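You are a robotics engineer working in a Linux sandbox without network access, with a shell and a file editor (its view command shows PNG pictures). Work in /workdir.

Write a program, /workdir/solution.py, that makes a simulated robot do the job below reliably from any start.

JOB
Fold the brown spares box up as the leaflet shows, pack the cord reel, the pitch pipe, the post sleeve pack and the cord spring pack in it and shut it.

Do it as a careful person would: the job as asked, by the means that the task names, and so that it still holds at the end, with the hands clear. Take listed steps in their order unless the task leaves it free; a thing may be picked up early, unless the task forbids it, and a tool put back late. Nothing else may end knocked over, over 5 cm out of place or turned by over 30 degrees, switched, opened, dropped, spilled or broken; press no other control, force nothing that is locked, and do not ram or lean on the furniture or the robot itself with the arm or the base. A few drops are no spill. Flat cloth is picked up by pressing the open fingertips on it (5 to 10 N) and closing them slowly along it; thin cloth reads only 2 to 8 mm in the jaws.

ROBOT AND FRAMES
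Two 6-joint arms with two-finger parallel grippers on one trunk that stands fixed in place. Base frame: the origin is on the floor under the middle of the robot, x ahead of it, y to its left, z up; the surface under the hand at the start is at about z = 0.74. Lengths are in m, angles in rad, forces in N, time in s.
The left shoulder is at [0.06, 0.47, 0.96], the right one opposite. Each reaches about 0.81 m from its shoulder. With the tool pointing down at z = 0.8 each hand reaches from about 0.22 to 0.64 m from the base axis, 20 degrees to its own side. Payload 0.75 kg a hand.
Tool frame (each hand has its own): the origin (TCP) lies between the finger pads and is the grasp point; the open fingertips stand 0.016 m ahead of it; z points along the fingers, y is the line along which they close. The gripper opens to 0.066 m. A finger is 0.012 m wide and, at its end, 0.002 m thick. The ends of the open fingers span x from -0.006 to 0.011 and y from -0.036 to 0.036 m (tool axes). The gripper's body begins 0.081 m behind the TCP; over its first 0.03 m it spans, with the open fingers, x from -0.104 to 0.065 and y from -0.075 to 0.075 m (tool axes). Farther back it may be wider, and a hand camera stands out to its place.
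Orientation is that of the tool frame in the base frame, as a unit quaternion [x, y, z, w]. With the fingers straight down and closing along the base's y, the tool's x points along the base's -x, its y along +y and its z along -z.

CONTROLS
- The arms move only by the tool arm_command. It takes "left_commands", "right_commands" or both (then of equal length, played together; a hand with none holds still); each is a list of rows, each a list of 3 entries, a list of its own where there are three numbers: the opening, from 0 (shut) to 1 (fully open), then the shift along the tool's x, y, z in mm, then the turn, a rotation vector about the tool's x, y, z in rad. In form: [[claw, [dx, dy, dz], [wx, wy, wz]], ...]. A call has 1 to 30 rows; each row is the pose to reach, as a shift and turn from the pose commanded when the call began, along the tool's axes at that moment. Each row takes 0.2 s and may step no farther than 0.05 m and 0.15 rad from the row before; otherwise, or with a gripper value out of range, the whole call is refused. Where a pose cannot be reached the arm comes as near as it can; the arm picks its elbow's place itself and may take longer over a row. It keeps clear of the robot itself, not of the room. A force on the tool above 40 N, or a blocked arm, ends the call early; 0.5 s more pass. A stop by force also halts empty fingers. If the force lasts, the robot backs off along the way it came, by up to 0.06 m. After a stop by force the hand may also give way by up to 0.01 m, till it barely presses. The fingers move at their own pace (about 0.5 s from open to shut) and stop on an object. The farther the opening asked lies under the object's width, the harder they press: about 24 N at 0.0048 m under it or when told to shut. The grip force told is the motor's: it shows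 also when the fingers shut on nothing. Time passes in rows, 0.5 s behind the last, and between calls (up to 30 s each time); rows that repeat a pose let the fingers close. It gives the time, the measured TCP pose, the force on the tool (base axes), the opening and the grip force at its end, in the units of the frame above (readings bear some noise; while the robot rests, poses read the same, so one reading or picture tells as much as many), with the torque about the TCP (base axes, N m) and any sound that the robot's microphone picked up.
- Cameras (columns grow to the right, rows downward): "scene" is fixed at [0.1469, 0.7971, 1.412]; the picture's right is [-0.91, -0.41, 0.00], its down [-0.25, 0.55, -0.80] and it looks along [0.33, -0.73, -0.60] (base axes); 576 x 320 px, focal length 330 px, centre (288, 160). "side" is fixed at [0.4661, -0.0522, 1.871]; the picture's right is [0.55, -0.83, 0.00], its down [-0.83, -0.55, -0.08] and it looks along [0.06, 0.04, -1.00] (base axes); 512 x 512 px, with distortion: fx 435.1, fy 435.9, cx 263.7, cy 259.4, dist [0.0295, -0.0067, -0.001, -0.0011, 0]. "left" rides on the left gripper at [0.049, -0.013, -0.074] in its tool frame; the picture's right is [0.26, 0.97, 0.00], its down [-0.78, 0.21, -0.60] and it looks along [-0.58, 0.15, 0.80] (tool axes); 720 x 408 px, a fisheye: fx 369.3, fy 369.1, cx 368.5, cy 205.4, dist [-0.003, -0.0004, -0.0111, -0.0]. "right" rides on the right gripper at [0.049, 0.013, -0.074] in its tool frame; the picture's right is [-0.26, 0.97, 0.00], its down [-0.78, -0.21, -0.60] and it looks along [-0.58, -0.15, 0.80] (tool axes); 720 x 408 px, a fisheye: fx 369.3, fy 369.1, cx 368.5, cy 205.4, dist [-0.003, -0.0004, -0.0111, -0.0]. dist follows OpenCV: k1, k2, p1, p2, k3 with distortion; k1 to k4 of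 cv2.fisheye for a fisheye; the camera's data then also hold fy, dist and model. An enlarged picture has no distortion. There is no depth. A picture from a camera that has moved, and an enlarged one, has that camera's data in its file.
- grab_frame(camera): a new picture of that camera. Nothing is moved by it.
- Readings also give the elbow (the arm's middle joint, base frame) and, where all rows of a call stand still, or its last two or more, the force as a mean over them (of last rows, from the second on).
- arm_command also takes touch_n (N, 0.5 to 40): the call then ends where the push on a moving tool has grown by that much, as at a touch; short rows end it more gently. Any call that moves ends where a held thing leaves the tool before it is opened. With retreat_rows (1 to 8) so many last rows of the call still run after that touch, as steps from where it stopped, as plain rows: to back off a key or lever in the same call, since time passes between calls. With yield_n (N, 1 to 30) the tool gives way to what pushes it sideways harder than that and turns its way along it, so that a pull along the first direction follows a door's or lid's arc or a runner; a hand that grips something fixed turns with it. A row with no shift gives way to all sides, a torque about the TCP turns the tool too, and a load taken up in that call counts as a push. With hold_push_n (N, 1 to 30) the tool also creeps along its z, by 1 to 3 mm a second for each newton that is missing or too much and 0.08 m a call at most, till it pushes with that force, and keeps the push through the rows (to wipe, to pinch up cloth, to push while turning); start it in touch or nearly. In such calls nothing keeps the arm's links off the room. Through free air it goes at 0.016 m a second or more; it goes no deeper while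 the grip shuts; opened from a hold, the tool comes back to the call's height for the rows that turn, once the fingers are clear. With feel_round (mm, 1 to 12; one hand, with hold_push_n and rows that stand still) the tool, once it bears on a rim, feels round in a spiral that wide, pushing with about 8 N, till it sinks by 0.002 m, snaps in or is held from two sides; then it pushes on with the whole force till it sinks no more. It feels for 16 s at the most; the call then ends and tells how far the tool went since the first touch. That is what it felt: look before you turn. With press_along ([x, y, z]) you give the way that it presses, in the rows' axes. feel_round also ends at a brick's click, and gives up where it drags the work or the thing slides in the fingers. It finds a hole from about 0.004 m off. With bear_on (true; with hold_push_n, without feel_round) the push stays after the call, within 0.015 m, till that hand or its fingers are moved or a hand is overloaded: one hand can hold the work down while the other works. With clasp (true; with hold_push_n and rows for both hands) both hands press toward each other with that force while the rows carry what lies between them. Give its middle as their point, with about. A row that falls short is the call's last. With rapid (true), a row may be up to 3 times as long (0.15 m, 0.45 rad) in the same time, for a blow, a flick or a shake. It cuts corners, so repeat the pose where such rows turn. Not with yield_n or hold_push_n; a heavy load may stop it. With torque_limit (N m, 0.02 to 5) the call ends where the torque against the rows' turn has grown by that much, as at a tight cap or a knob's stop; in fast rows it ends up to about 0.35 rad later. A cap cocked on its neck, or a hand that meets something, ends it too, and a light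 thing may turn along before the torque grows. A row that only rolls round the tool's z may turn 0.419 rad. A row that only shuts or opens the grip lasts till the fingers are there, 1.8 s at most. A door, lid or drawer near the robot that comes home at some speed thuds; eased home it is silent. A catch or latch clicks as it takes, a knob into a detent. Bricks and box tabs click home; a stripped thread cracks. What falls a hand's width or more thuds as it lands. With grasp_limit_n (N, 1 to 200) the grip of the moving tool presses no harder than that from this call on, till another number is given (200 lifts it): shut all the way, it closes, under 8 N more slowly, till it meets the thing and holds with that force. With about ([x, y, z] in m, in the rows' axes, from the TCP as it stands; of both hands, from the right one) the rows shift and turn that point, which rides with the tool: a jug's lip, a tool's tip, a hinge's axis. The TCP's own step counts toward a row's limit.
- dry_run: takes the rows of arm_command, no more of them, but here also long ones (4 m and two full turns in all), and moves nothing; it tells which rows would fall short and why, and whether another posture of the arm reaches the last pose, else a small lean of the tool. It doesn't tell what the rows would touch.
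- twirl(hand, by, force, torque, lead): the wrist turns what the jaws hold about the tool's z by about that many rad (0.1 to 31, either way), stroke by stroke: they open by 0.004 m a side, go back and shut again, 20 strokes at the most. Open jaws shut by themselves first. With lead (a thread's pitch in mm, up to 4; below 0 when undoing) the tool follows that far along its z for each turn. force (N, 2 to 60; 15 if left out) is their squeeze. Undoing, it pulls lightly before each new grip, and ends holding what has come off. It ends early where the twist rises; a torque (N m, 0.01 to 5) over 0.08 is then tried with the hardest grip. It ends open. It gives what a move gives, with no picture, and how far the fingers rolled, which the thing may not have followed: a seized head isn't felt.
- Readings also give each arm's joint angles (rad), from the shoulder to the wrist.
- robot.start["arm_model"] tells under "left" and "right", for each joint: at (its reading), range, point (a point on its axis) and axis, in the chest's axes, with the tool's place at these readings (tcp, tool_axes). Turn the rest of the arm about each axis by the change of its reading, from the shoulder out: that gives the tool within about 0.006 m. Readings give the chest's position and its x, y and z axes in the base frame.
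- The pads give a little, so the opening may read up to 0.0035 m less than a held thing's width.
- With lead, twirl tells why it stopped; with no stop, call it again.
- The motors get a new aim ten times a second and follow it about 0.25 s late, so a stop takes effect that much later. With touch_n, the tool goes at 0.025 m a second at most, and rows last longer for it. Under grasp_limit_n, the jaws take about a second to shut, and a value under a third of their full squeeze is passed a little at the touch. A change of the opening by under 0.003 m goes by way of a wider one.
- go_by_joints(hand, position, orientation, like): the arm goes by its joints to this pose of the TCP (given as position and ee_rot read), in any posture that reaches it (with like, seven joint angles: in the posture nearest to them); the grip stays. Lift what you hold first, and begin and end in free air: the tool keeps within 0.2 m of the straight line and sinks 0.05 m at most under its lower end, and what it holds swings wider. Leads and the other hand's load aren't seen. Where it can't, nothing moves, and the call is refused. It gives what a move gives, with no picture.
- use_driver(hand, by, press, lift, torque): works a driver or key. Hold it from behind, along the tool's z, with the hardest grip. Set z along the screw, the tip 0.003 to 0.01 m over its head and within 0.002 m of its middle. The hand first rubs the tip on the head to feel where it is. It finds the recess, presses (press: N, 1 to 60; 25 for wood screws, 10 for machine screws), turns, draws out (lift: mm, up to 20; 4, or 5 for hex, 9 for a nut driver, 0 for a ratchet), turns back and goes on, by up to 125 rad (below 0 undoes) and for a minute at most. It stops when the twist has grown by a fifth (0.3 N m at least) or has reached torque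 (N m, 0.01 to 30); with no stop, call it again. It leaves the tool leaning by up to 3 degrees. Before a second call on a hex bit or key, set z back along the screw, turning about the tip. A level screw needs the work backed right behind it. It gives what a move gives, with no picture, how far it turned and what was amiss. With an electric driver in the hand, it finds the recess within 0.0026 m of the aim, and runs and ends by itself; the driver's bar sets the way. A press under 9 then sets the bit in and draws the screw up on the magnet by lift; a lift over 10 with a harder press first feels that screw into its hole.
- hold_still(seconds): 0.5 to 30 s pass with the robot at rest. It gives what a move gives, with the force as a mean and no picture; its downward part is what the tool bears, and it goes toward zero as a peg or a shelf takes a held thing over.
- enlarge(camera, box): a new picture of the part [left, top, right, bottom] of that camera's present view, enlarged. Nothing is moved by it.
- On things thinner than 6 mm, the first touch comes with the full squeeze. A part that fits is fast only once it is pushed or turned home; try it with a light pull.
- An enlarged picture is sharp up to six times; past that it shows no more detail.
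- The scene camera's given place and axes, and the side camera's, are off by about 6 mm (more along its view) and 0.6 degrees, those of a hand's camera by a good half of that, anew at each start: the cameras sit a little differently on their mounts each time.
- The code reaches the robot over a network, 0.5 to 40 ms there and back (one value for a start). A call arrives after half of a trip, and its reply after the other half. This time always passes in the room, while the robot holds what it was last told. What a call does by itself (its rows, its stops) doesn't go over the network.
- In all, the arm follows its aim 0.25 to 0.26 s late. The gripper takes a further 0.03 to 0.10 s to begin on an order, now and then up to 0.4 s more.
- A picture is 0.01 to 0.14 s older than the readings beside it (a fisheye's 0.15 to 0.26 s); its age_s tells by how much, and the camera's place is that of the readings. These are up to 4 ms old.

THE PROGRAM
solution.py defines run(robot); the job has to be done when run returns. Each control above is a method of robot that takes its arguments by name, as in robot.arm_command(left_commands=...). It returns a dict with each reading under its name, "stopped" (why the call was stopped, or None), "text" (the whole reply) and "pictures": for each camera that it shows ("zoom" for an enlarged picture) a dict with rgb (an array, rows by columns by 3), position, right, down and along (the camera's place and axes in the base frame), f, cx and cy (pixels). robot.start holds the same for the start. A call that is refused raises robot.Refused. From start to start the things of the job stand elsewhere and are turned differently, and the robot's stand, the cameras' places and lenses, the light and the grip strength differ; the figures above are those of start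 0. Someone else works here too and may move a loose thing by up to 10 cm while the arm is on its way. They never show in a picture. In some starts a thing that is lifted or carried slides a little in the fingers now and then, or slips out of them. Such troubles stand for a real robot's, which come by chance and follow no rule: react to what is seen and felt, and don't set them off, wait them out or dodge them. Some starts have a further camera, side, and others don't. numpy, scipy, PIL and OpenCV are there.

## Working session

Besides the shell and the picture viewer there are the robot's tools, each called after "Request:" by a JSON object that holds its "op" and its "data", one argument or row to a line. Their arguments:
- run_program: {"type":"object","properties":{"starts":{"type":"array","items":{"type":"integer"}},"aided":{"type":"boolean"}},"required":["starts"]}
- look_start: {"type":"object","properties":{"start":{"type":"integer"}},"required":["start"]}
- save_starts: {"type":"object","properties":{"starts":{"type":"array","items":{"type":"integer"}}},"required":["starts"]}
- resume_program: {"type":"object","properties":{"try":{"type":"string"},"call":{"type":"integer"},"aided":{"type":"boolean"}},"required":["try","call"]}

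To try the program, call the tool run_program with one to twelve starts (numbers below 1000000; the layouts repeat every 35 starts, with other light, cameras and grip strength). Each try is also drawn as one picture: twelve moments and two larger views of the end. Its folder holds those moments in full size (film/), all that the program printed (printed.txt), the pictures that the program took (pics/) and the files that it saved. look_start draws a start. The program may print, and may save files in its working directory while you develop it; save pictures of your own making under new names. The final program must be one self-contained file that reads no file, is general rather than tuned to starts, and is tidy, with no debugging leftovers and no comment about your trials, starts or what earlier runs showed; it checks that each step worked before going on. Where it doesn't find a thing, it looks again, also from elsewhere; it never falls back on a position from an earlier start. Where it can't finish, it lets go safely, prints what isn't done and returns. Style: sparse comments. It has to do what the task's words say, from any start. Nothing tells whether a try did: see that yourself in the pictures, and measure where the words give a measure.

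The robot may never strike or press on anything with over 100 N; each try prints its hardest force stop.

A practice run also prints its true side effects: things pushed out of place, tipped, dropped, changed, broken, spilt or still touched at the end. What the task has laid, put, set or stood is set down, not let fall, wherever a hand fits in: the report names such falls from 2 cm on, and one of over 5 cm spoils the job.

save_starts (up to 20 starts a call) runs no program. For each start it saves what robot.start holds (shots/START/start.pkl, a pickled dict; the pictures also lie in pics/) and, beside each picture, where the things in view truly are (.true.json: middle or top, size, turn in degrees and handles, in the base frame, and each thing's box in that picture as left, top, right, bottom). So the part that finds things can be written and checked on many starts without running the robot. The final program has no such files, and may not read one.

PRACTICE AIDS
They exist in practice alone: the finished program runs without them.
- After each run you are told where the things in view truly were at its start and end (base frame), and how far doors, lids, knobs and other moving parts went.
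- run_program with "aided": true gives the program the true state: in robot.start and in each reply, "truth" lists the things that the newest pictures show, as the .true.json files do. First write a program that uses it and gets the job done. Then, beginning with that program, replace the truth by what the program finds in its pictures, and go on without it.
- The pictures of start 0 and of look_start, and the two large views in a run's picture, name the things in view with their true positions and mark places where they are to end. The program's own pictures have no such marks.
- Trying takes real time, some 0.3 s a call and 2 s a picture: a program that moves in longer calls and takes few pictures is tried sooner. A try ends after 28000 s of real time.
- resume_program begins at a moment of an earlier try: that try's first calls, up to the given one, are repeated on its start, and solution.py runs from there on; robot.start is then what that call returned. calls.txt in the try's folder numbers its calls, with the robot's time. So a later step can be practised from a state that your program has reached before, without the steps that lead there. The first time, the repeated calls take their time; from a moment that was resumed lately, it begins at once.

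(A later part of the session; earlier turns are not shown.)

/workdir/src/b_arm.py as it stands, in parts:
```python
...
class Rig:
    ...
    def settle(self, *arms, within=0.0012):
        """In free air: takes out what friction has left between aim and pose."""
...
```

```bash
cd /workdir; for s in 0 5 18 19; do echo $s; grep -A6 "lifting the" runs/074_start$s/log.txt | grep "near:\|: p " | sed 's/\.0\b//g; s/^ *//; s/ F \[.*\] w/ w/; s/misfit [0-9.]* //; s/\[[0-9]*\] //' | tr '\n' '|' | sed 's/|near/\nnear/g'; echo; done; grep -h "dragged\|pressed" runs/074_start18/log.txt | head -24 | sed 's/\.0\b//g; s/^ *//; s/ w .*//' | paste - - ; python3 - <<'E'
import numpy as np,glob
for f in sorted(glob.glob('/workdir/runs/074*/settle.txt')):
    D=np.loadtxt(f,ndmin=2); print(f[14:],len(D),np.percentile(D[:,20],[50,90,100]).round(1),np.percentile(D[:,21],[50,90,100]).round(1),(D[:,14:20]*np.sign(D[:,8:14])).mean(0).round(1))
E
```

```text
0
near: shift [3.2 -1.5 0.1] 141|down: p [126 109 8] err [-2.6 0.1 2.1] w 45.4 N 0 |edge: p [117 109 9] err [-5.2 -0.3 3] w 46.4 N 1 |level: p [117 109 6] err [-5.5 -0.1 3] w 46.4 N 1 |shut: p [118 108 6] err [-4.2 -0.8 2.7] w 39.2 N 0 
near: shift [0.7 -0.3 -0.4] 169|down: p [127 108 6] err [-2.2 -0.6 0.1] w 45.7 N 0 |edge: p [119 111 6] err [-2.3 2.1 0.2] w 46.8 N 2 |level: p [119 110 4] err [-3.1 1.4 1.3] w 46.1 N 0 |shut: p [121 110 4] err [-1.5 0.7 0.4] w 44.3 N 24 |rolled: p [117 111 16] err [-1.2 1.5 0.2] w 44.3 N 24 
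near: shift [1.5 3.6 0.3] 89|down: p [-128 110 6] err [0.9 0.5 2] w 45.7 N 0 |edge: p [-120 109 6] err [2.1 0.1 2.2] w 46.8 N 3 |level: p [-120 109 3] err [2.4 0.3 2.3] w 46.1 N 1 |shut: p [-120 109 3] err [2.9 0.3 2.1] w 44.3 N 24 |rolled: p [-118 109 15] err [1.5 -0.3 1.7] w 44.3 N 24 |
5
near: shift [-0.1 -0.2 0] 134|down: p [127 109 6] err [-2.1 0.1 -0.1] w 45.6 N 0 |edge: p [118 110 6] err [-3.7 1.4 -0.4] w 46.9 N 2 |level: p [118 109 3] err [-4 -0.4 0.1] w 46.1 N 1 |shut: p [119 108 3] err [-3.7 -0.5 -0.6] w 44.4 N 22 |rolled: p [116 108 14] err [-1.9 -0.9 -1.3] w 44.2 N 22 
near: shift [-1.5 0.9 0.1] 163|down: p [-129 109 4] err [-0.1 -0.3 -0.2] w 45.8 N 0 |edge: p [-119 111 4] err [2.9 1.7 -0.3] w 46.6 N 2 |level: p [-119 112 1] err [2.8 2.8 0.1] w 45.9 N 0 |shut: p [-119 112 1] err [3.2 2.9 -0.2] w 44.7 N 22 |rolled: p [-117 111 13] err [2.1 2.2 -0.6] w 44.5 N 23 |
18
near: shift [-0.1 -0.4 -0.1] 105|down: p [126 108 5] err [-2.3 -1.3 -1.3] w 45.8 N 0 |edge: p [118 111 5] err [-4.1 2 -1.2] w 46.7 N 2 |level: p [118 109 2] err [-4.3 0.3 -1] w 46.1 N 1 |shut: p [119 109 2] err [-4 0 -1.5] w 44.3 N 33 |rolled: p [116 109 14] err [-2.3 -0.3 -2.1] w 44.3 N 33 
near: shift [-0.6 1.1 -0] 105|down: p [-129 110 2] err [0.1 1.4 -1.7] w 45.8 N 0 |edge: p [-119 110 3] err [3.1 1.3 -0.6] w 46.6 N 2 |level: p [-119 110 -0] err [3.3 1.4 -1.1] w 46.1 N 0 |shut: p [-119 110 0] err [3.1 1.5 -0.8] w 44.5 N 32 |rolled: p [-117 110 13] err [2 0.9 -0.9] w 44.5 N 32 |
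19
near: shift [-0.8 -0.5 0.4] 143|down: p [127 109 6] err [-1.4 0.1 -0.7] w 45.8 N 0 |edge: p [119 110 6] err [-2.3 0.9 -0.1] w 46.5 N 2 |level: p [119 110 3] err [-2.9 0.8 0.3] w 46.1 N 0 |shut: p [120 110 3] err [-2.9 0.7 -0.3] w 44.2 N 31 |rolled: p [117 110 15] err [-1.3 0.6 -1.1] w 44.2 N 31 
near: shift [0.2 0.1 -0] 139|down: p [-128 110 4] err [0.8 1.1 -0] w 45.8 N 0 |edge: p [-118 110 4] err [3.4 1.1 0.2] w 46.5 N 2 |level: p [-118 109 1] err [4.3 0.5 0.4] w 46 N 0 |shut: p [-119 109 2] err [3.1 0.3 0.4] w 44.5 N 25 |rolled: p [-117 109 14] err [2.7 0.4 0.1] w 44.5 N 25 |
[71] pressed: p [-3 -23 3] err [-3.1 -2.5 -0.8] F [-4 -5 15]	[71] pressed: p [-1 245 2] err [-0.8 5 -1.9] F [-1 3 11]
[72] dragged: p [3 -19 3] err [0 -1.1 -0.6] F [-10 -9 10]	[72] dragged: p [3 245 1] err [-3 3.1 -2] F [-4 -2 13]
[73] dragged: p [10 -14 4] err [1.5 0.3 -0.3] F [-7 -5 4]	[73] dragged: p [19 247 2] err [3.1 1.7 -1.7] F [-0 -2 2]
[74] dragged: p [19 -8 4] err [0.2 0.1 -0.5] F [-8 -5 8]	[74] dragged: p [32 252 2] err [-1.8 0.6 -1.7] F [-5 6 5]
[75] dragged: p [34 3 4] err [-0.8 0.3 -0.4] F [-8 -6 8]	[75] dragged: p [65 262 2] err [2.6 0.4 -1.4] F [-4 7 2]
[76] dragged: p [50 14 4] err [-0.3 0.8 -0.4] F [-9 -7 7]	[76] dragged: p [92 268 2] err [0.4 -2.1 -1.4] F [-5 7 4]
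[77] dragged: p [67 24 4] err [0.3 0.2 -0.2] F [-10 -6 8]	[77] dragged: p [119 278 2] err [-0.8 -0.6 -1.2] F [-5 6 3]
[78] dragged: p [83 34 4] err [-0.2 -0.1 -0.3] F [-8 -5 4]	[78] dragged: p [148 286 2] err [0 -0.3 -1.1] F [-6 6 4]
[79] dragged: p [90 39 4] err [0 -0.1 -0.1] F [-9 -7 7]	[79] dragged: p [162 290 2] err [-0.4 0.1 -1.1] F [-7 5 3]
[80] dragged: p [91 40 4] err [0.2 0 -0.2] F [-9 -7 6]	[80] dragged: p [162 290 2] err [-0.2 0.2 -1.1] F [-7 6 4]
[91] pressed: p [-2 -23 3] err [-2.2 -2.6 -0.7] F [-0 -1 17]	[91] pressed: p [-1 240 2] err [-1 0.3 -1.7] F [-1 3 11]
[92] dragged: p [2 -19 4] err [0.5 -0.9 -0.2] F [-7 -9 7]	[92] dragged: p [5 242 3] err [-1.1 0.9 -1.5] F [-8 6 10]
074_start0/settle.txt 47 [2.4 4.9 8.4] [1.1 2.8 4.5] [-1.9  2.  -4.  -2.3 -2.7 -1.2]
074_start18/settle.txt 42 [1.5 2.4 4.4] [1.  1.5 2.7] [-0.3  1.8 -1.  -0.3  0.2  2.1]
074_start19/settle.txt 34 [2.4 4.7 5.8] [ 1.   2.1 12.8] [ -2.8   5.2 -11.2  -2.7  -5.1  -2.7]
074_start5/settle.txt 27 [2.1 3.  3.7] [1.2 1.9 5.4] [-1.5  3.1 -2.5 -0.3 -0.4 -0.3]
```

```bash
cd /workdir; python3 - <<'E'
import numpy as np,glob
np.set_printoptions(precision=1,suppress=True,linewidth=200)
for s in 19,0:
    D=np.loadtxt(f'/workdir/runs/074_start{s}/settle.txt',ndmin=2); print(s)
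    for r in D:
        if r[20]>4 or r[21]>3: print(int(r[0]),int(r[1]),r[2:8].round(1),r[8:14].round().astype(int),r[14:20],r[20:])
E
grep "side taken" runs/074_start*/log.txt | sed 's/\.0\b//g; s/.*start//; s/log.txt: *//; s/ F .*//; s/side taken: //' | paste - - -
```

```text
19
308 1 [-0.6  0.9  1.1 -0.5  0.9  1.3] [ 1  1  1 -1 -1  1] [ -8.2  11.3 -18.7   8.   11.   -5.4] [4.7 0.8]
324 1 [-0.7  1.   0.9 -0.5  1.   1.2] [ 1  1  1 -1 -1  1] [ -7.6  18.7 -31.6   7.5  21.6  -8. ] [5.1 1. ]
349 1 [-0.7  1.   0.9 -0.5  1.   1.2] [ 1  1  1 -1 -1  1] [ -7.2  18.4 -31.7   8.9  18.5  -8.7] [4.6 0.8]
375 1 [-0.7  1.   0.9 -0.5  1.   1.2] [ 1  1  1 -1 -1  1] [ -4.8  21.2 -33.1   9.2  21.5  -9.6] [4.5 1. ]
391 1 [-0.7  1.   0.9 -0.5  1.   1.2] [ 1  1  1 -1 -1  1] [ -4.4  20.7 -32.4  11.8  18.9 -12. ] [ 4.1 12.8]
406 1 [-0.7  1.   0.9 -0.5  1.   1.2] [ 1  1  1 -1 -1  1] [ -7.3  16.1 -23.9   5.6  11.   -8.1] [5.1 1. ]
422 1 [-0.7  1.   0.9 -0.5  1.   1.2] [ 1  1  1 -1 -1  1] [ -6.9  22.6 -32.5   9.4  17.1 -13.1] [ 5.8 11. ]
438 1 [-0.7  1.   0.9 -0.5  1.   1.2] [ 1  1  1 -1 -1  1] [ -4.8  18.5 -25.8   7.2  12.1  -6.2] [4.6 1.7]
453 1 [-0.7  1.   0.8 -0.5  1.   1.2] [ 1  1  1 -1 -1  1] [ -7.6  12.6 -19.1  13.    7.7 -14.8] [4.  0.8]
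0
41 1 [-0.3  1.1  0.7 -0.   1.3  0. ] [ 1  1 -1 -1 -1  1] [-0.5  4.1  7.5  1.  11.1  0.1] [7.2 3.8]
71 -1 [ 0.8  0.6  1.7  0.   0.6 -0. ] [ 1  1  1  1 -1 -1] [-3.8  1.7 -0.4  1.3 -2.  -5.7] [1.7 4.5]
126 -1 [ 0.6  0.8  1.5  0.9  0.6 -1.6] [-1  1 -1  1 -1 -1] [ 4.4  2.5 -3.7  3.9 -0.8 -1.6] [2.8 3.1]
326 1 [-0.5  1.   1.1 -0.8  0.9 -1.5] [ 1  1 -1 -1 -1  1] [-3.2  2.5 -9.1 -1.4 -0.  -4.3] [3.3 3.2]
347 -1 [ 0.8  0.8  1.5  0.4  0.7 -1.1] [ 1  1  1  1 -1 -1] [ -0.7   4.3 -11.   -7.6   6.9   3.5] [2.  3.3]
365 -1 [ 0.6  0.9  1.1  0.5  0.9 -1.2] [-1  1  1  1 -1 -1] [  7.3   5.6 -18.3  -6.3   9.4   6.6] [5. 1.]
433 -1 [ 0.7  1.   0.8  0.5  1.  -1.2] [-1  1  1  1 -1 -1] [  4.7   4.4 -24.9  -9.5   6.9   8.3] [6.5 0.4]
480 -1 [ 0.7  1.   0.9  0.5  1.  -1.2] [-1  1  1  1 -1 -1] [  6.2  16.6 -31.9  -5.5  15.4   9.8] [4.4 1.8]
521 1 [-1.   0.7  1.3 -0.   1.1  2.2] [-1 -1  1 -1 -1 -1] [ 1.7 14.2 -8.4  2.4  3.1  6.3] [5.1 1.8]
535 -1 [ 0.5  0.2  2.4 -0.   0.6 -0.9] [ 1  1  1  1 -1  1] [  6.8   1.  -16.9 -10.5  16.8  11.7] [4.8 1. ]
540 -1 [ 0.9  1.   0.8 -0.   1.4 -0.7] [-1  1 -1 -1  1 -1] [  0.6  32.  -36.4   6.2   9.4   5.7] [8.4 1.9]
563 -1 [ 1.   0.8  1.2 -0.   1.2  2.6] [ 1 -1  1 -1 -1  1] [ -0.   15.2 -13.8   1.3   8.6   4. ] [4.3 2.1]
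0/[367] p [96 -35 28] err [-0.9 1.1 -0.7]	0/[396] p [97 -35 32] err [0.3 1.3 3.5]	0/[411] p [96 -36 31] err [-0.1 0.4 2.4]
0/[435] p [97 -36 28] err [0.3 0.2 -0.5]	0/[458] p [95 -37 26] err [-1.2 -0.6 -3.1]	0/[482] p [96 -36 30] err [-0.1 0.2 1.6]
18/[331] p [96 -37 27] err [-0.8 -1.4 -1.4]	18/[357] p [96 -36 28] err [-0.5 -0.1 -0.3]	18/[371] p [97 -36 28] err [0.5 0.4 -0.4]
18/[393] p [96 -36 25] err [-0 0.1 -4]	18/[419] p [98 -35 31] err [1.1 1 2.1]	18/[443] p [98 -36 31] err [1.1 0.3 2.2]
19/[282] p [96 -36 29] err [-0.2 -0.1 -0]	19/[310] p [97 -36 29] err [0.8 0.4 0.1]	19/[326] p [96 -35 29] err [-0.2 1.3 0.5]
19/[351] p [96 -36 28] err [-0.4 0.3 -0.3]	19/[377] p [97 -36 29] err [0.3 0.1 0.4]	19/[393] p [99 -33 41] err [2.7 2.7 12.7]
19/[408] p [96 -36 28] err [-0.2 -0.1 -1.2]	19/[424] p [98 -33 40] err [1.8 2.6 11.3]	19/[440] p [96 -37 27] err [-0.3 -0.7 -1.5]
19/[455] p [96 -37 28] err [-0 -0.6 -0.6]		
```

```bash
cd /workdir; wc -l src/*.py; cat src/a_base.py src/b_arm.py
```

```text
   73 src/a_base.py
  384 src/b_arm.py
  117 src/c_box.py
  314 src/d_view.py
  457 src/e_fold.py
  142 src/f_pack.py
  248 src/g_job.py
 1735 total
import re
from copy import deepcopy
from functools import cached_property, partial
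from itertools import product

import cv2
import numpy as np
from scipy.ndimage import map_coordinates
from scipy.spatial.distance import cdist
from scipy.spatial.transform import Rotation

A = np.array
MM = 1e-3
TABLE = 0.74
CARD = 0.003
X, Y, Z = np.eye(3)
rad = np.radians


class Failed(Exception):
    """A step that cannot go on as planned."""


class Stopped(Failed):
    """A move that the robot broke off."""


def unit(v):
    v = np.asarray(v, float)
    return v / np.linalg.norm(v)


def cross(a, b):
    return A([a[1] * b[2] - a[2] * b[1], a[2] * b[0] - a[0] * b[2], a[0] * b[1] - a[1] * b[0]])


def rot(v):
    return cv2.Rodrigues(np.asarray(v, float))[0]


def log_rot(R):
    return Rotation.from_matrix(R).as_rotvec()


def rot_y(a):
    c, s = np.cos(a), np.sin(a)
    return A([[c, 0, s], [0, 1, 0], [-s, 0, c]])


def rot_z(a):
    c, s = np.cos(a), np.sin(a)
    return A([[c, -s, 0], [s, c, 0], [0, 0, 1]])


def wrap(a):
    return (a + np.pi) % (2 * np.pi) - np.pi


def bearing(way):
    return np.degrees(np.arctan2(way[1], way[0]))


def frame(z, y):
    z = unit(z)
    y = unit(np.asarray(y, float) - z * (z @ y))
    return np.column_stack([cross(y, z), y, z])


def leaning(heading, lean, roll=0.0):
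    """Fingers lean towards a heading, from straight down (degrees)."""
    return rot_z(rad(heading)) @ rot_y(-rad(lean)) @ np.diag([-1.0, 1, -1]) @ rot_z(rad(roll))


# ---------------------------------------------------------------- arms

UPPER, FORE, HAND, ELBOW_BEND = 0.3059, 0.3, 0.1997, 0.1974
TIP = A([0.003, 0.0, 0.016])
Q_LOW = A([-3.0, -1.75, 0.45, -2.6, 0.2, -2.95])
Q_HIGH = A([3.0, 1.19, 3.0, 2.6, 2.15, 2.95])
STIFFNESS = A([150.0, 200.0, 200.0, 40.0, 60.0, 20.0])
FULL_OPEN = 0.066
PLATFORM = A([0.18, 0, 0.833])
# fingers, rail, both cameras and wrist, as spans in mm from the fingertips
BLOCKS = [((-15, 15), (-45, 45), (-75, -30)), ((-25, 22), (-75, 75), (-130, -97)), ((-107, -55), (-22, 22), (-145, -105)),
          ((27, 62), (-30, 30), (-125, -88)), ((-28, 25), (-30, 30), (-235, -130))]
BODY = A([p for block in BLOCKS for p in product(*(np.linspace(a, b, 2 + (b - a) // 30) for a, b in block))]) * MM


def off_platform(points):
    return np.hypot(*np.maximum(points - PLATFORM, 0).T[::2]).min()


class Arm:
    """Poses are those of the shut fingertips, corrected by the calibration."""

    def __init__(self, name):
        self.name = name
        self.side = 1 if name == 'left' else -1
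        self.shoulder = A([0.06, 0.47 * self.side, 0.96])
        self.home = A([0.46, 0.39 * self.side, TABLE])
        self.signs = A([-1, 1, 1, -1, 1, -1]) if name == 'left' else np.ones(6)
        self.errors = np.zeros(16)
        self.trim = np.zeros((2, 6))
        self.sight = True

    def chain(self, q):
        base = rot_z(q[0])
        elbow = self.shoulder + base @ rot_y(q[1] + ELBOW_BEND)[:, 2] * UPPER
        fore = base @ rot_y(q[1] + q[2])
        wrist = elbow + fore[:, 2] * FORE
        rolled = fore @ rot_z(q[3])
        R = rolled @ rot_y(q[4]) @ rot_z(q[5])
        points = [self.shoulder, self.shoulder, elbow, wrist, wrist, wrist]
        axes = [Z, base[:, 1], base[:, 1], fore[:, 2], rolled[:, 1], R[:, 2]]
        return wrist + R[:, 2] * HAND, R, points, axes

    def tip(self, q):
        p, R = self.chain(q)[:2]
        return p + R @ TIP, R

    def body(self, q):
        p, R = self.tip(q)
        return BODY @ R.T + p

    def jacobian(self, q):
        p, R, points, axes = self.chain(q)
        p = p + R @ TIP
        return A([[*cross(a, p - o), *a] for o, a in zip(points, axes)]).T

    def solve(self, p, R):
        """Joints for a pose, with the wrist bent downward; None if there are none."""
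        w = p - R @ (TIP + Z * HAND) - self.shoulder
        r = np.hypot(w[0], w[1])
        c = (r * r + w[2] ** 2 - UPPER ** 2 - FORE ** 2) / (2 * UPPER * FORE)
        if abs(c) > 1:
            return None
        bend = np.arccos(c)
        q0 = np.arctan2(w[1], w[0])
        q1 = np.arctan2(r, w[2]) - np.arctan2(FORE * np.sin(bend), UPPER + FORE * c) - ELBOW_BEND
        q2 = bend + ELBOW_BEND
        M = (rot_z(q0) @ rot_y(q1 + q2)).T @ R
        q = A([q0, q1, q2, np.arctan2(M[1, 2], M[0, 2]), np.arccos(min(M[2, 2], 1)), np.arctan2(M[2, 1], -M[2, 0])])
        return q if np.all(q > Q_LOW) and np.all(q < Q_HIGH) else None

    def easy(self, p, R):
        """Joints for a pose that keeps off the limits and off the robot's platform; else None."""
        q = self.solve(p, R)
        return q if q is not None and q[2] > 0.55 and abs(q[5]) < 2.8 and off_platform(self.body(q)) > 0.017 else None

    def joints_at(self, p, R, near):
        q = near.copy()
        for _ in range(3):
            at, turn = self.tip(q)
            J = self.jacobian(q) * A([1, 1, 1, 0.2, 0.2, 0.2])[:, None]
            miss = np.r_[p - at, 0.2 * log_rot(R @ turn.T)]
            q += np.linalg.solve(J.T @ J + 1e-4 * np.eye(6), J.T @ miss)
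        return q

    def load(self, q):
        _, R, points, axes = self.chain(q)
        elbow, wrist = points[2], points[3]
        masses = [(elbow, 0.8), ((elbow + wrist) / 2, 0.9), (wrist, 0.3), (wrist + R @ [-0.015, 0, 0.1], 0.7)]
        return A([sum(-9.81 * m * cross(at - points[j], Z) @ axes[j] for at, m in masses[first:])
                  for j, first in ((1, 0), (2, 1), (3, 3), (4, 3))]) - [7, 3.5, 0, 0]

    def offset(self, q, errors=None, load=None):
        errors = self.errors if errors is None else errors
        d = errors[:6].copy()
        d[1:5] += errors[6:10] * (self.load(q) if load is None else load)
        return d

    @staticmethod
    def slack(load):
        """How far the joints sag behind their aim, and how far friction holds them back either way."""
        sag = np.r_[0, load * [2.24, 1.56, 11.7, 2.0] + [19.0, 5.8, 0, 0], 0]
        return sag * 1e-3, A([2.8, 17.3 + load[0], 8.6, 3.2, 5.2, 3.0]) * 1e-3

    def read(self, reply):
        R = Rotation.from_quat(reply[self.name + '_ee_rot']).as_matrix()
        p = A(reply[self.name + '_position'])
        near = A(reply[self.name + '_joint angles'])[[0, 1, 3, 4, 5, 6]] * self.signs
        self.motors = self.joints_at(p + R @ TIP, R, near)
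        self.width = reply[self.name + '_grip_width']
        self.squeeze = reply.get(self.name + '_finger_force', 0)
        self.felt = A(reply[self.name + '_contact_force'])

    @property
    def q(self):
        return self.motors + self.offset(self.motors)

    @property
    def pose(self):
        return self.tip(self.q)

    def above(self, height):
        """The place at that height over the tip, or the nearest that the arm reaches."""
        up = A([*self.aim[0][:2], TABLE + height])
        inward = unit((self.home - up) * [1, 1, 0])
        return next((p for p in up + np.outer(np.arange(0, 0.11, 0.02), inward) if self.solve(p, self.aim[1]) is not None), up)

    def holding_pose(self):
        """The command that keeps the arm where it is; the robot goes on from it after a stop."""
        return self.chain(self.motors - 0.9 * self.slack(self.load(self.motors))[0])[:2]

    def rest_here(self):
        self.command, self.aim_q, self.aim = self.holding_pose(), self.q, self.pose
        self.force, self.way = np.zeros(3), np.zeros(6)

    def correct(self, errors):
        self.aim_q = self.aim_q + self.offset(self.aim_q, errors) - self.offset(self.aim_q)
        self.aim, self.errors = self.tip(self.aim_q), errors

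    def command_for(self, q, force):
        """Motor aim that brings the joints to q through friction, pressing with force."""
        step = q - self.aim_q
        self.way = np.clip(self.way + step / 0.002, -1, 1)
        self.aim_q = q
        load = self.load(q)
        (sag, play), (up, down) = self.slack(load), self.trim
        lead = (up + down) / 2 - sag + self.way * ((up - down) / 2 + play)
        press = self.jacobian(q)[:3].T @ force / STIFFNESS
        return self.chain(q - self.offset(q, load=load) + lead + press)[:2]


class Goal:
    def __init__(self, p=None, R=None, grip=None, force=None):
        self.p, self.R, self.grip, self.force = p, R, grip, force


class Rig:
    def __init__(self, robot):
        self.robot, self.clicks = robot, 0
        self.errors = {name: np.zeros(len(spread)) for name, spread in SPREADS.items()}
        self.scene = View(robot.start['pictures']['scene'], 'scene', None, self.errors['scene'])
        self.left, self.right = self.arms = Arm('left'), Arm('right')
        for arm in self.arms:
            arm.read(robot.start)
            arm.grip = min(1.0, arm.width / FULL_OPEN)
            arm.rest_here()
        self.reset_commands()

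    def call(self, name, **arguments):
        reply = getattr(self.robot, name)(**arguments)
        if 'left_position' in reply:
            for arm in self.arms:
                arm.read(reply)
        self.clicks += reply['text'].count('click')
        return reply

    def rows(self, paths, speed):
        """Cuts the straight pieces between goals into rows of equal number for all arms."""
        now = {a: (*a.aim, a.grip, a.force, a.aim_q) for a in paths}
        rows = {a: [] for a in paths}
        for k in range(max(map(len, paths.values()))):
            ends, n = {}, 1
            for a, path in paths.items():
                g = path[k] if k < len(path) else Goal()
                given = (g.p, g.R, g.grip, g.force)
                p, R, grip, force = (old if new is None else new for old, new in zip(now[a], given))
                turn = log_rot(now[a][1].T @ R)
                ends[a] = A(p, float), turn, grip, A(force, float)
                way = np.linalg.norm(p - now[a][0]) + np.linalg.norm(force - now[a][3]) * MM
                n = max(n, way / (0.2 * speed), np.linalg.norm(turn) / min(0.13, 1.6 * speed))
            n = int(np.ceil(n))
            for a in paths:
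                p0, R0, _, f0, _ = now[a]
                p, turn, grip, force = ends[a]
                for s in np.arange(1, n + 1) / n:
                    at, R = p0 + (p - p0) * s, R0 @ rot(turn * s)
                    q = a.solve(at, R)
                    if q is None:
                        raise Failed(f'the {a.name} hand does not reach {at.round(3)}')
                    now[a] = (at, R, grip, f0 + (force - f0) * s, q)
                    rows[a].append(now[a])
        return rows

    @staticmethod
    def small_steps(commands):
        steps = {a: [] for a in commands}
        last = {a: a.command for a in commands}
        for row in zip(*commands.values()):
            new = dict(zip(commands, row))
            turns = {a: log_rot(last[a][1].T @ new[a][1]) for a in new}
            n = int(np.ceil(max(max(np.linalg.norm(new[a][0] - last[a][0]) / 0.049,
                                    np.linalg.norm(turns[a]) / 0.148, 0.1) for a in new)))
            for a, (p, _, grip) in new.items():
                steps[a] += [(last[a][0] + (p - last[a][0]) * s, last[a][1] @ rot(turns[a] * s), grip)
                             for s in np.arange(1, n + 1) / n]
            last = new
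        return steps

    def play(self, rows, carrying=False, **options):
        """Card that gives way under a finger does not end the move."""
        commands = {a: [(*a.command_for(q, force), grip) for _, _, grip, force, q in rows[a]] for a in rows}
        for a in rows:
            p, R, a.grip, a.force, _ = rows[a][-1]
            a.aim = p, R
        for _ in range(40):
            commands = self.small_steps(commands)
            total = len(next(iter(commands.values())))
            if not total:
                break
            done = int(np.ceil(total / np.ceil(total / 22)))
            arguments = {}
            for a, path in commands.items():
                p0, R0 = a.command
                arguments[a.name + '_commands'] = [[float(grip), (R0.T @ (p - p0) / MM).tolist(), log_rot(R0.T @ R).tolist()]
                                                   for p, R, grip in path[:done]]
                a.command = path[done - 1][:2]
            reply = self.call('arm_command', **arguments, **options)
            stopped = reply['stopped']
            if stopped and 'left the tool' in stopped and not carrying:
                done = int(re.search(r'in row (\d+)', reply['text']).group(1)) - 1
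                for a in self.arms:
                    commands.setdefault(a, [(*a.command, a.grip)] * total)
                    a.command = a.holding_pose()
            elif stopped or 'hand out of reach' in reply['text']:
                for a in self.arms:
                    a.rest_here()
                raise Stopped(stopped or 'a hand fell short')
            commands = {a: path[done:] for a, path in commands.items()}

    def move(self, paths, speed=0.15, wait=0, **options):
        rows = self.rows(paths, speed)
        for a in rows:
            rows[a] += rows[a][-1:] * wait
        self.play(rows, **options)

    def go(self, arm, p=None, R=None, grip=None, force=None, **options):
        self.move({arm: [Goal(p, R, grip, force)]}, **options)

    def swing(self, goals, wait=0):
        """In free air: goes to the goals by the joints. One hand waits if the two would come close."""
        steps = {}
        for a, g in goals.items():
            q = a.solve(g.p, g.R)
            if q is None:
                raise Failed(f'the {a.name} hand does not reach {g.p.round(3)}')
            n = max(np.linalg.norm(g.p - a.aim[0]) / 0.045, np.abs(q - a.aim_q).max() / 0.12, 1)
            steps[a] = np.linspace(a.aim_q, q, int(np.ceil(n)) + 1)
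            a.trim[:] = 0
        longest = max(map(len, steps.values()))

        def timed(late, delay):
            return {a: [s[np.clip(k - delay * (a is late), 0, len(s) - 1)] for k in range(1, longest + delay + wait)]
                    for a, s in steps.items()}

        def room(path):
            return min(0.04, *(cdist(*map(Arm.body, path, row)).min() for row in zip(*path.values())))

        path = timed(None, 0)
        if len(goals) > 1 and room(path) < 0.04:
            path = max([path] + [timed(a, delay) for delay in (longest // 2, longest) for a in goals], key=room)
        grips = {a: a.grip if g.grip is None else g.grip for a, g in goals.items()}
        self.play({a: [(*a.tip(q), grips[a], np.zeros(3), q) for q in path[a]] for a in goals})

    def rise(self, *arms, height=0.1):
        low = [a for a in arms if a.aim[0][2] < TABLE + height - 0.01]
        if low:
            self.move({a: [Goal(force=np.zeros(3)), Goal(a.above(height))] for a in low})

    def travel(self, goals, height=0.1):
        """Up, across and straight down to the goals."""
        self.rise(*goals, height=height)
        self.swing({a: Goal(A([*g.p[:2], max(g.p[2], TABLE + height)]), g.R, g.grip) for a, g in goals.items()})
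        self.move({a: [Goal(g.p)] for a, g in goals.items()})

    def settle(self, *arms, within=0.0012):
        """In free air: takes out what friction has left between aim and pose."""
        for _ in range(3):
            off = [a for a in arms if np.linalg.norm(a.pose[0] - a.aim[0]) > within]
            if not off:
                break
            for a in off:
                miss = a.aim_q - a.q
                stuck = np.abs(miss) > 0.0012
                a.trim += A([a.way > 0.9, a.way < -0.9]) * stuck * miss * 0.8
                a.way = np.where(stuck, np.sign(miss), a.way)
            self.move({a: [Goal()] for a in off}, wait=1)

    def make_up(self, arm, way, most=6):
        """Pushes on along way, by at most that many newtons, till the hand reads as far as it was aimed."""
        for _ in range(3):
            more = min(most, (arm.aim[0] - arm.pose[0]) @ way * 500)
            if more < 0.6:
                break
            most -= more
            self.go(arm, force=arm.force + way * more, speed=0.03, wait=1)

    def let_go(self, height):
        """Opens what is shut on something, rises, and sets the commanded poses anew."""
        moves = [{a: [Goal(grip=min(1, a.width / FULL_OPEN + 0.25), force=0 * Z)] * 3} for a in self.arms if a.width > 0.0012]
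        moves += [{a: [Goal(A([*a.aim[0][:2], z]), force=0 * Z)]} for a in sorted(self.arms, key=lambda a: -a.aim[0][2])
                  for z in np.arange(a.aim[0][2] + 0.05, TABLE + height + 0.05, 0.05)]
        for move in moves:
            try:
                self.move(move, speed=0.1)
            except Failed:
                continue
        self.reset_commands()

    def reset_commands(self):
        """Rows count from the last command, which is only known for sure after a move by the joints."""
        for a in self.arms:
            p, R = a.holding_pose()
            try:
                self.call('go_by_joints', hand=a.name, position=p.tolist(), orientation=Rotation.from_matrix(R).as_quat().tolist(),
                          like=np.insert(a.motors * a.signs, 2, 0).tolist())
            except self.robot.Refused:
                continue
            a.rest_here()
            a.command = p, R

    def look(self, arm):
        picture = self.call('grab_frame', camera=arm.name)['pictures'][arm.name]
        return View(picture, arm.name, arm, arm.errors)

    def overview(self, points):
        """The part of the scene camera's picture that holds the points, enlarged."""
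        uv, size = self.scene.project(points), self.scene.card.shape[::-1]
        low, high = np.clip(uv.min(0), 0, A(size) - 40), np.clip(uv.max(0), 40, size)
        picture = self.call('enlarge', camera='scene', box=[int(v) for v in (*low, *high)])['pictures']['zoom']
        return View(picture, 'scene', None, self.errors['scene'])

    def look_from(self, goals):
        self.swing(goals, wait=2)
        return [self.look(a) for a in goals]

    def sees(self, box, arms):
        return misfit([self.look(a) for a in arms], box) < 0.06

    def holds(self, arm, least, most):
        return least < arm.width / MM < most


class Rehearsal(Rig):
    """Goes through moves without the robot; fails where an arm lacks reach or room."""

    def __init__(self, rig):
        self.left, self.right = self.arms = deepcopy(rig.arms)
        self.clicks = rig.clicks

    def play(self, rows, **options):
        for a in rows:
            for *_, q in rows[a][::-2]:
                body = a.body(q)
                if off_platform(body) < 0.014 or np.max(body @ [1, 0, -0.45]) > 0.6 - 0.45 * TABLE:
                    raise Failed(f'the {a.name} hand has no room')
            p, R, a.grip, a.force, a.aim_q = rows[a][-1]
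            a.aim = p, R

    def granted(self, *arguments, **options):
        return True

    settle = make_up = sees = holds = granted
```

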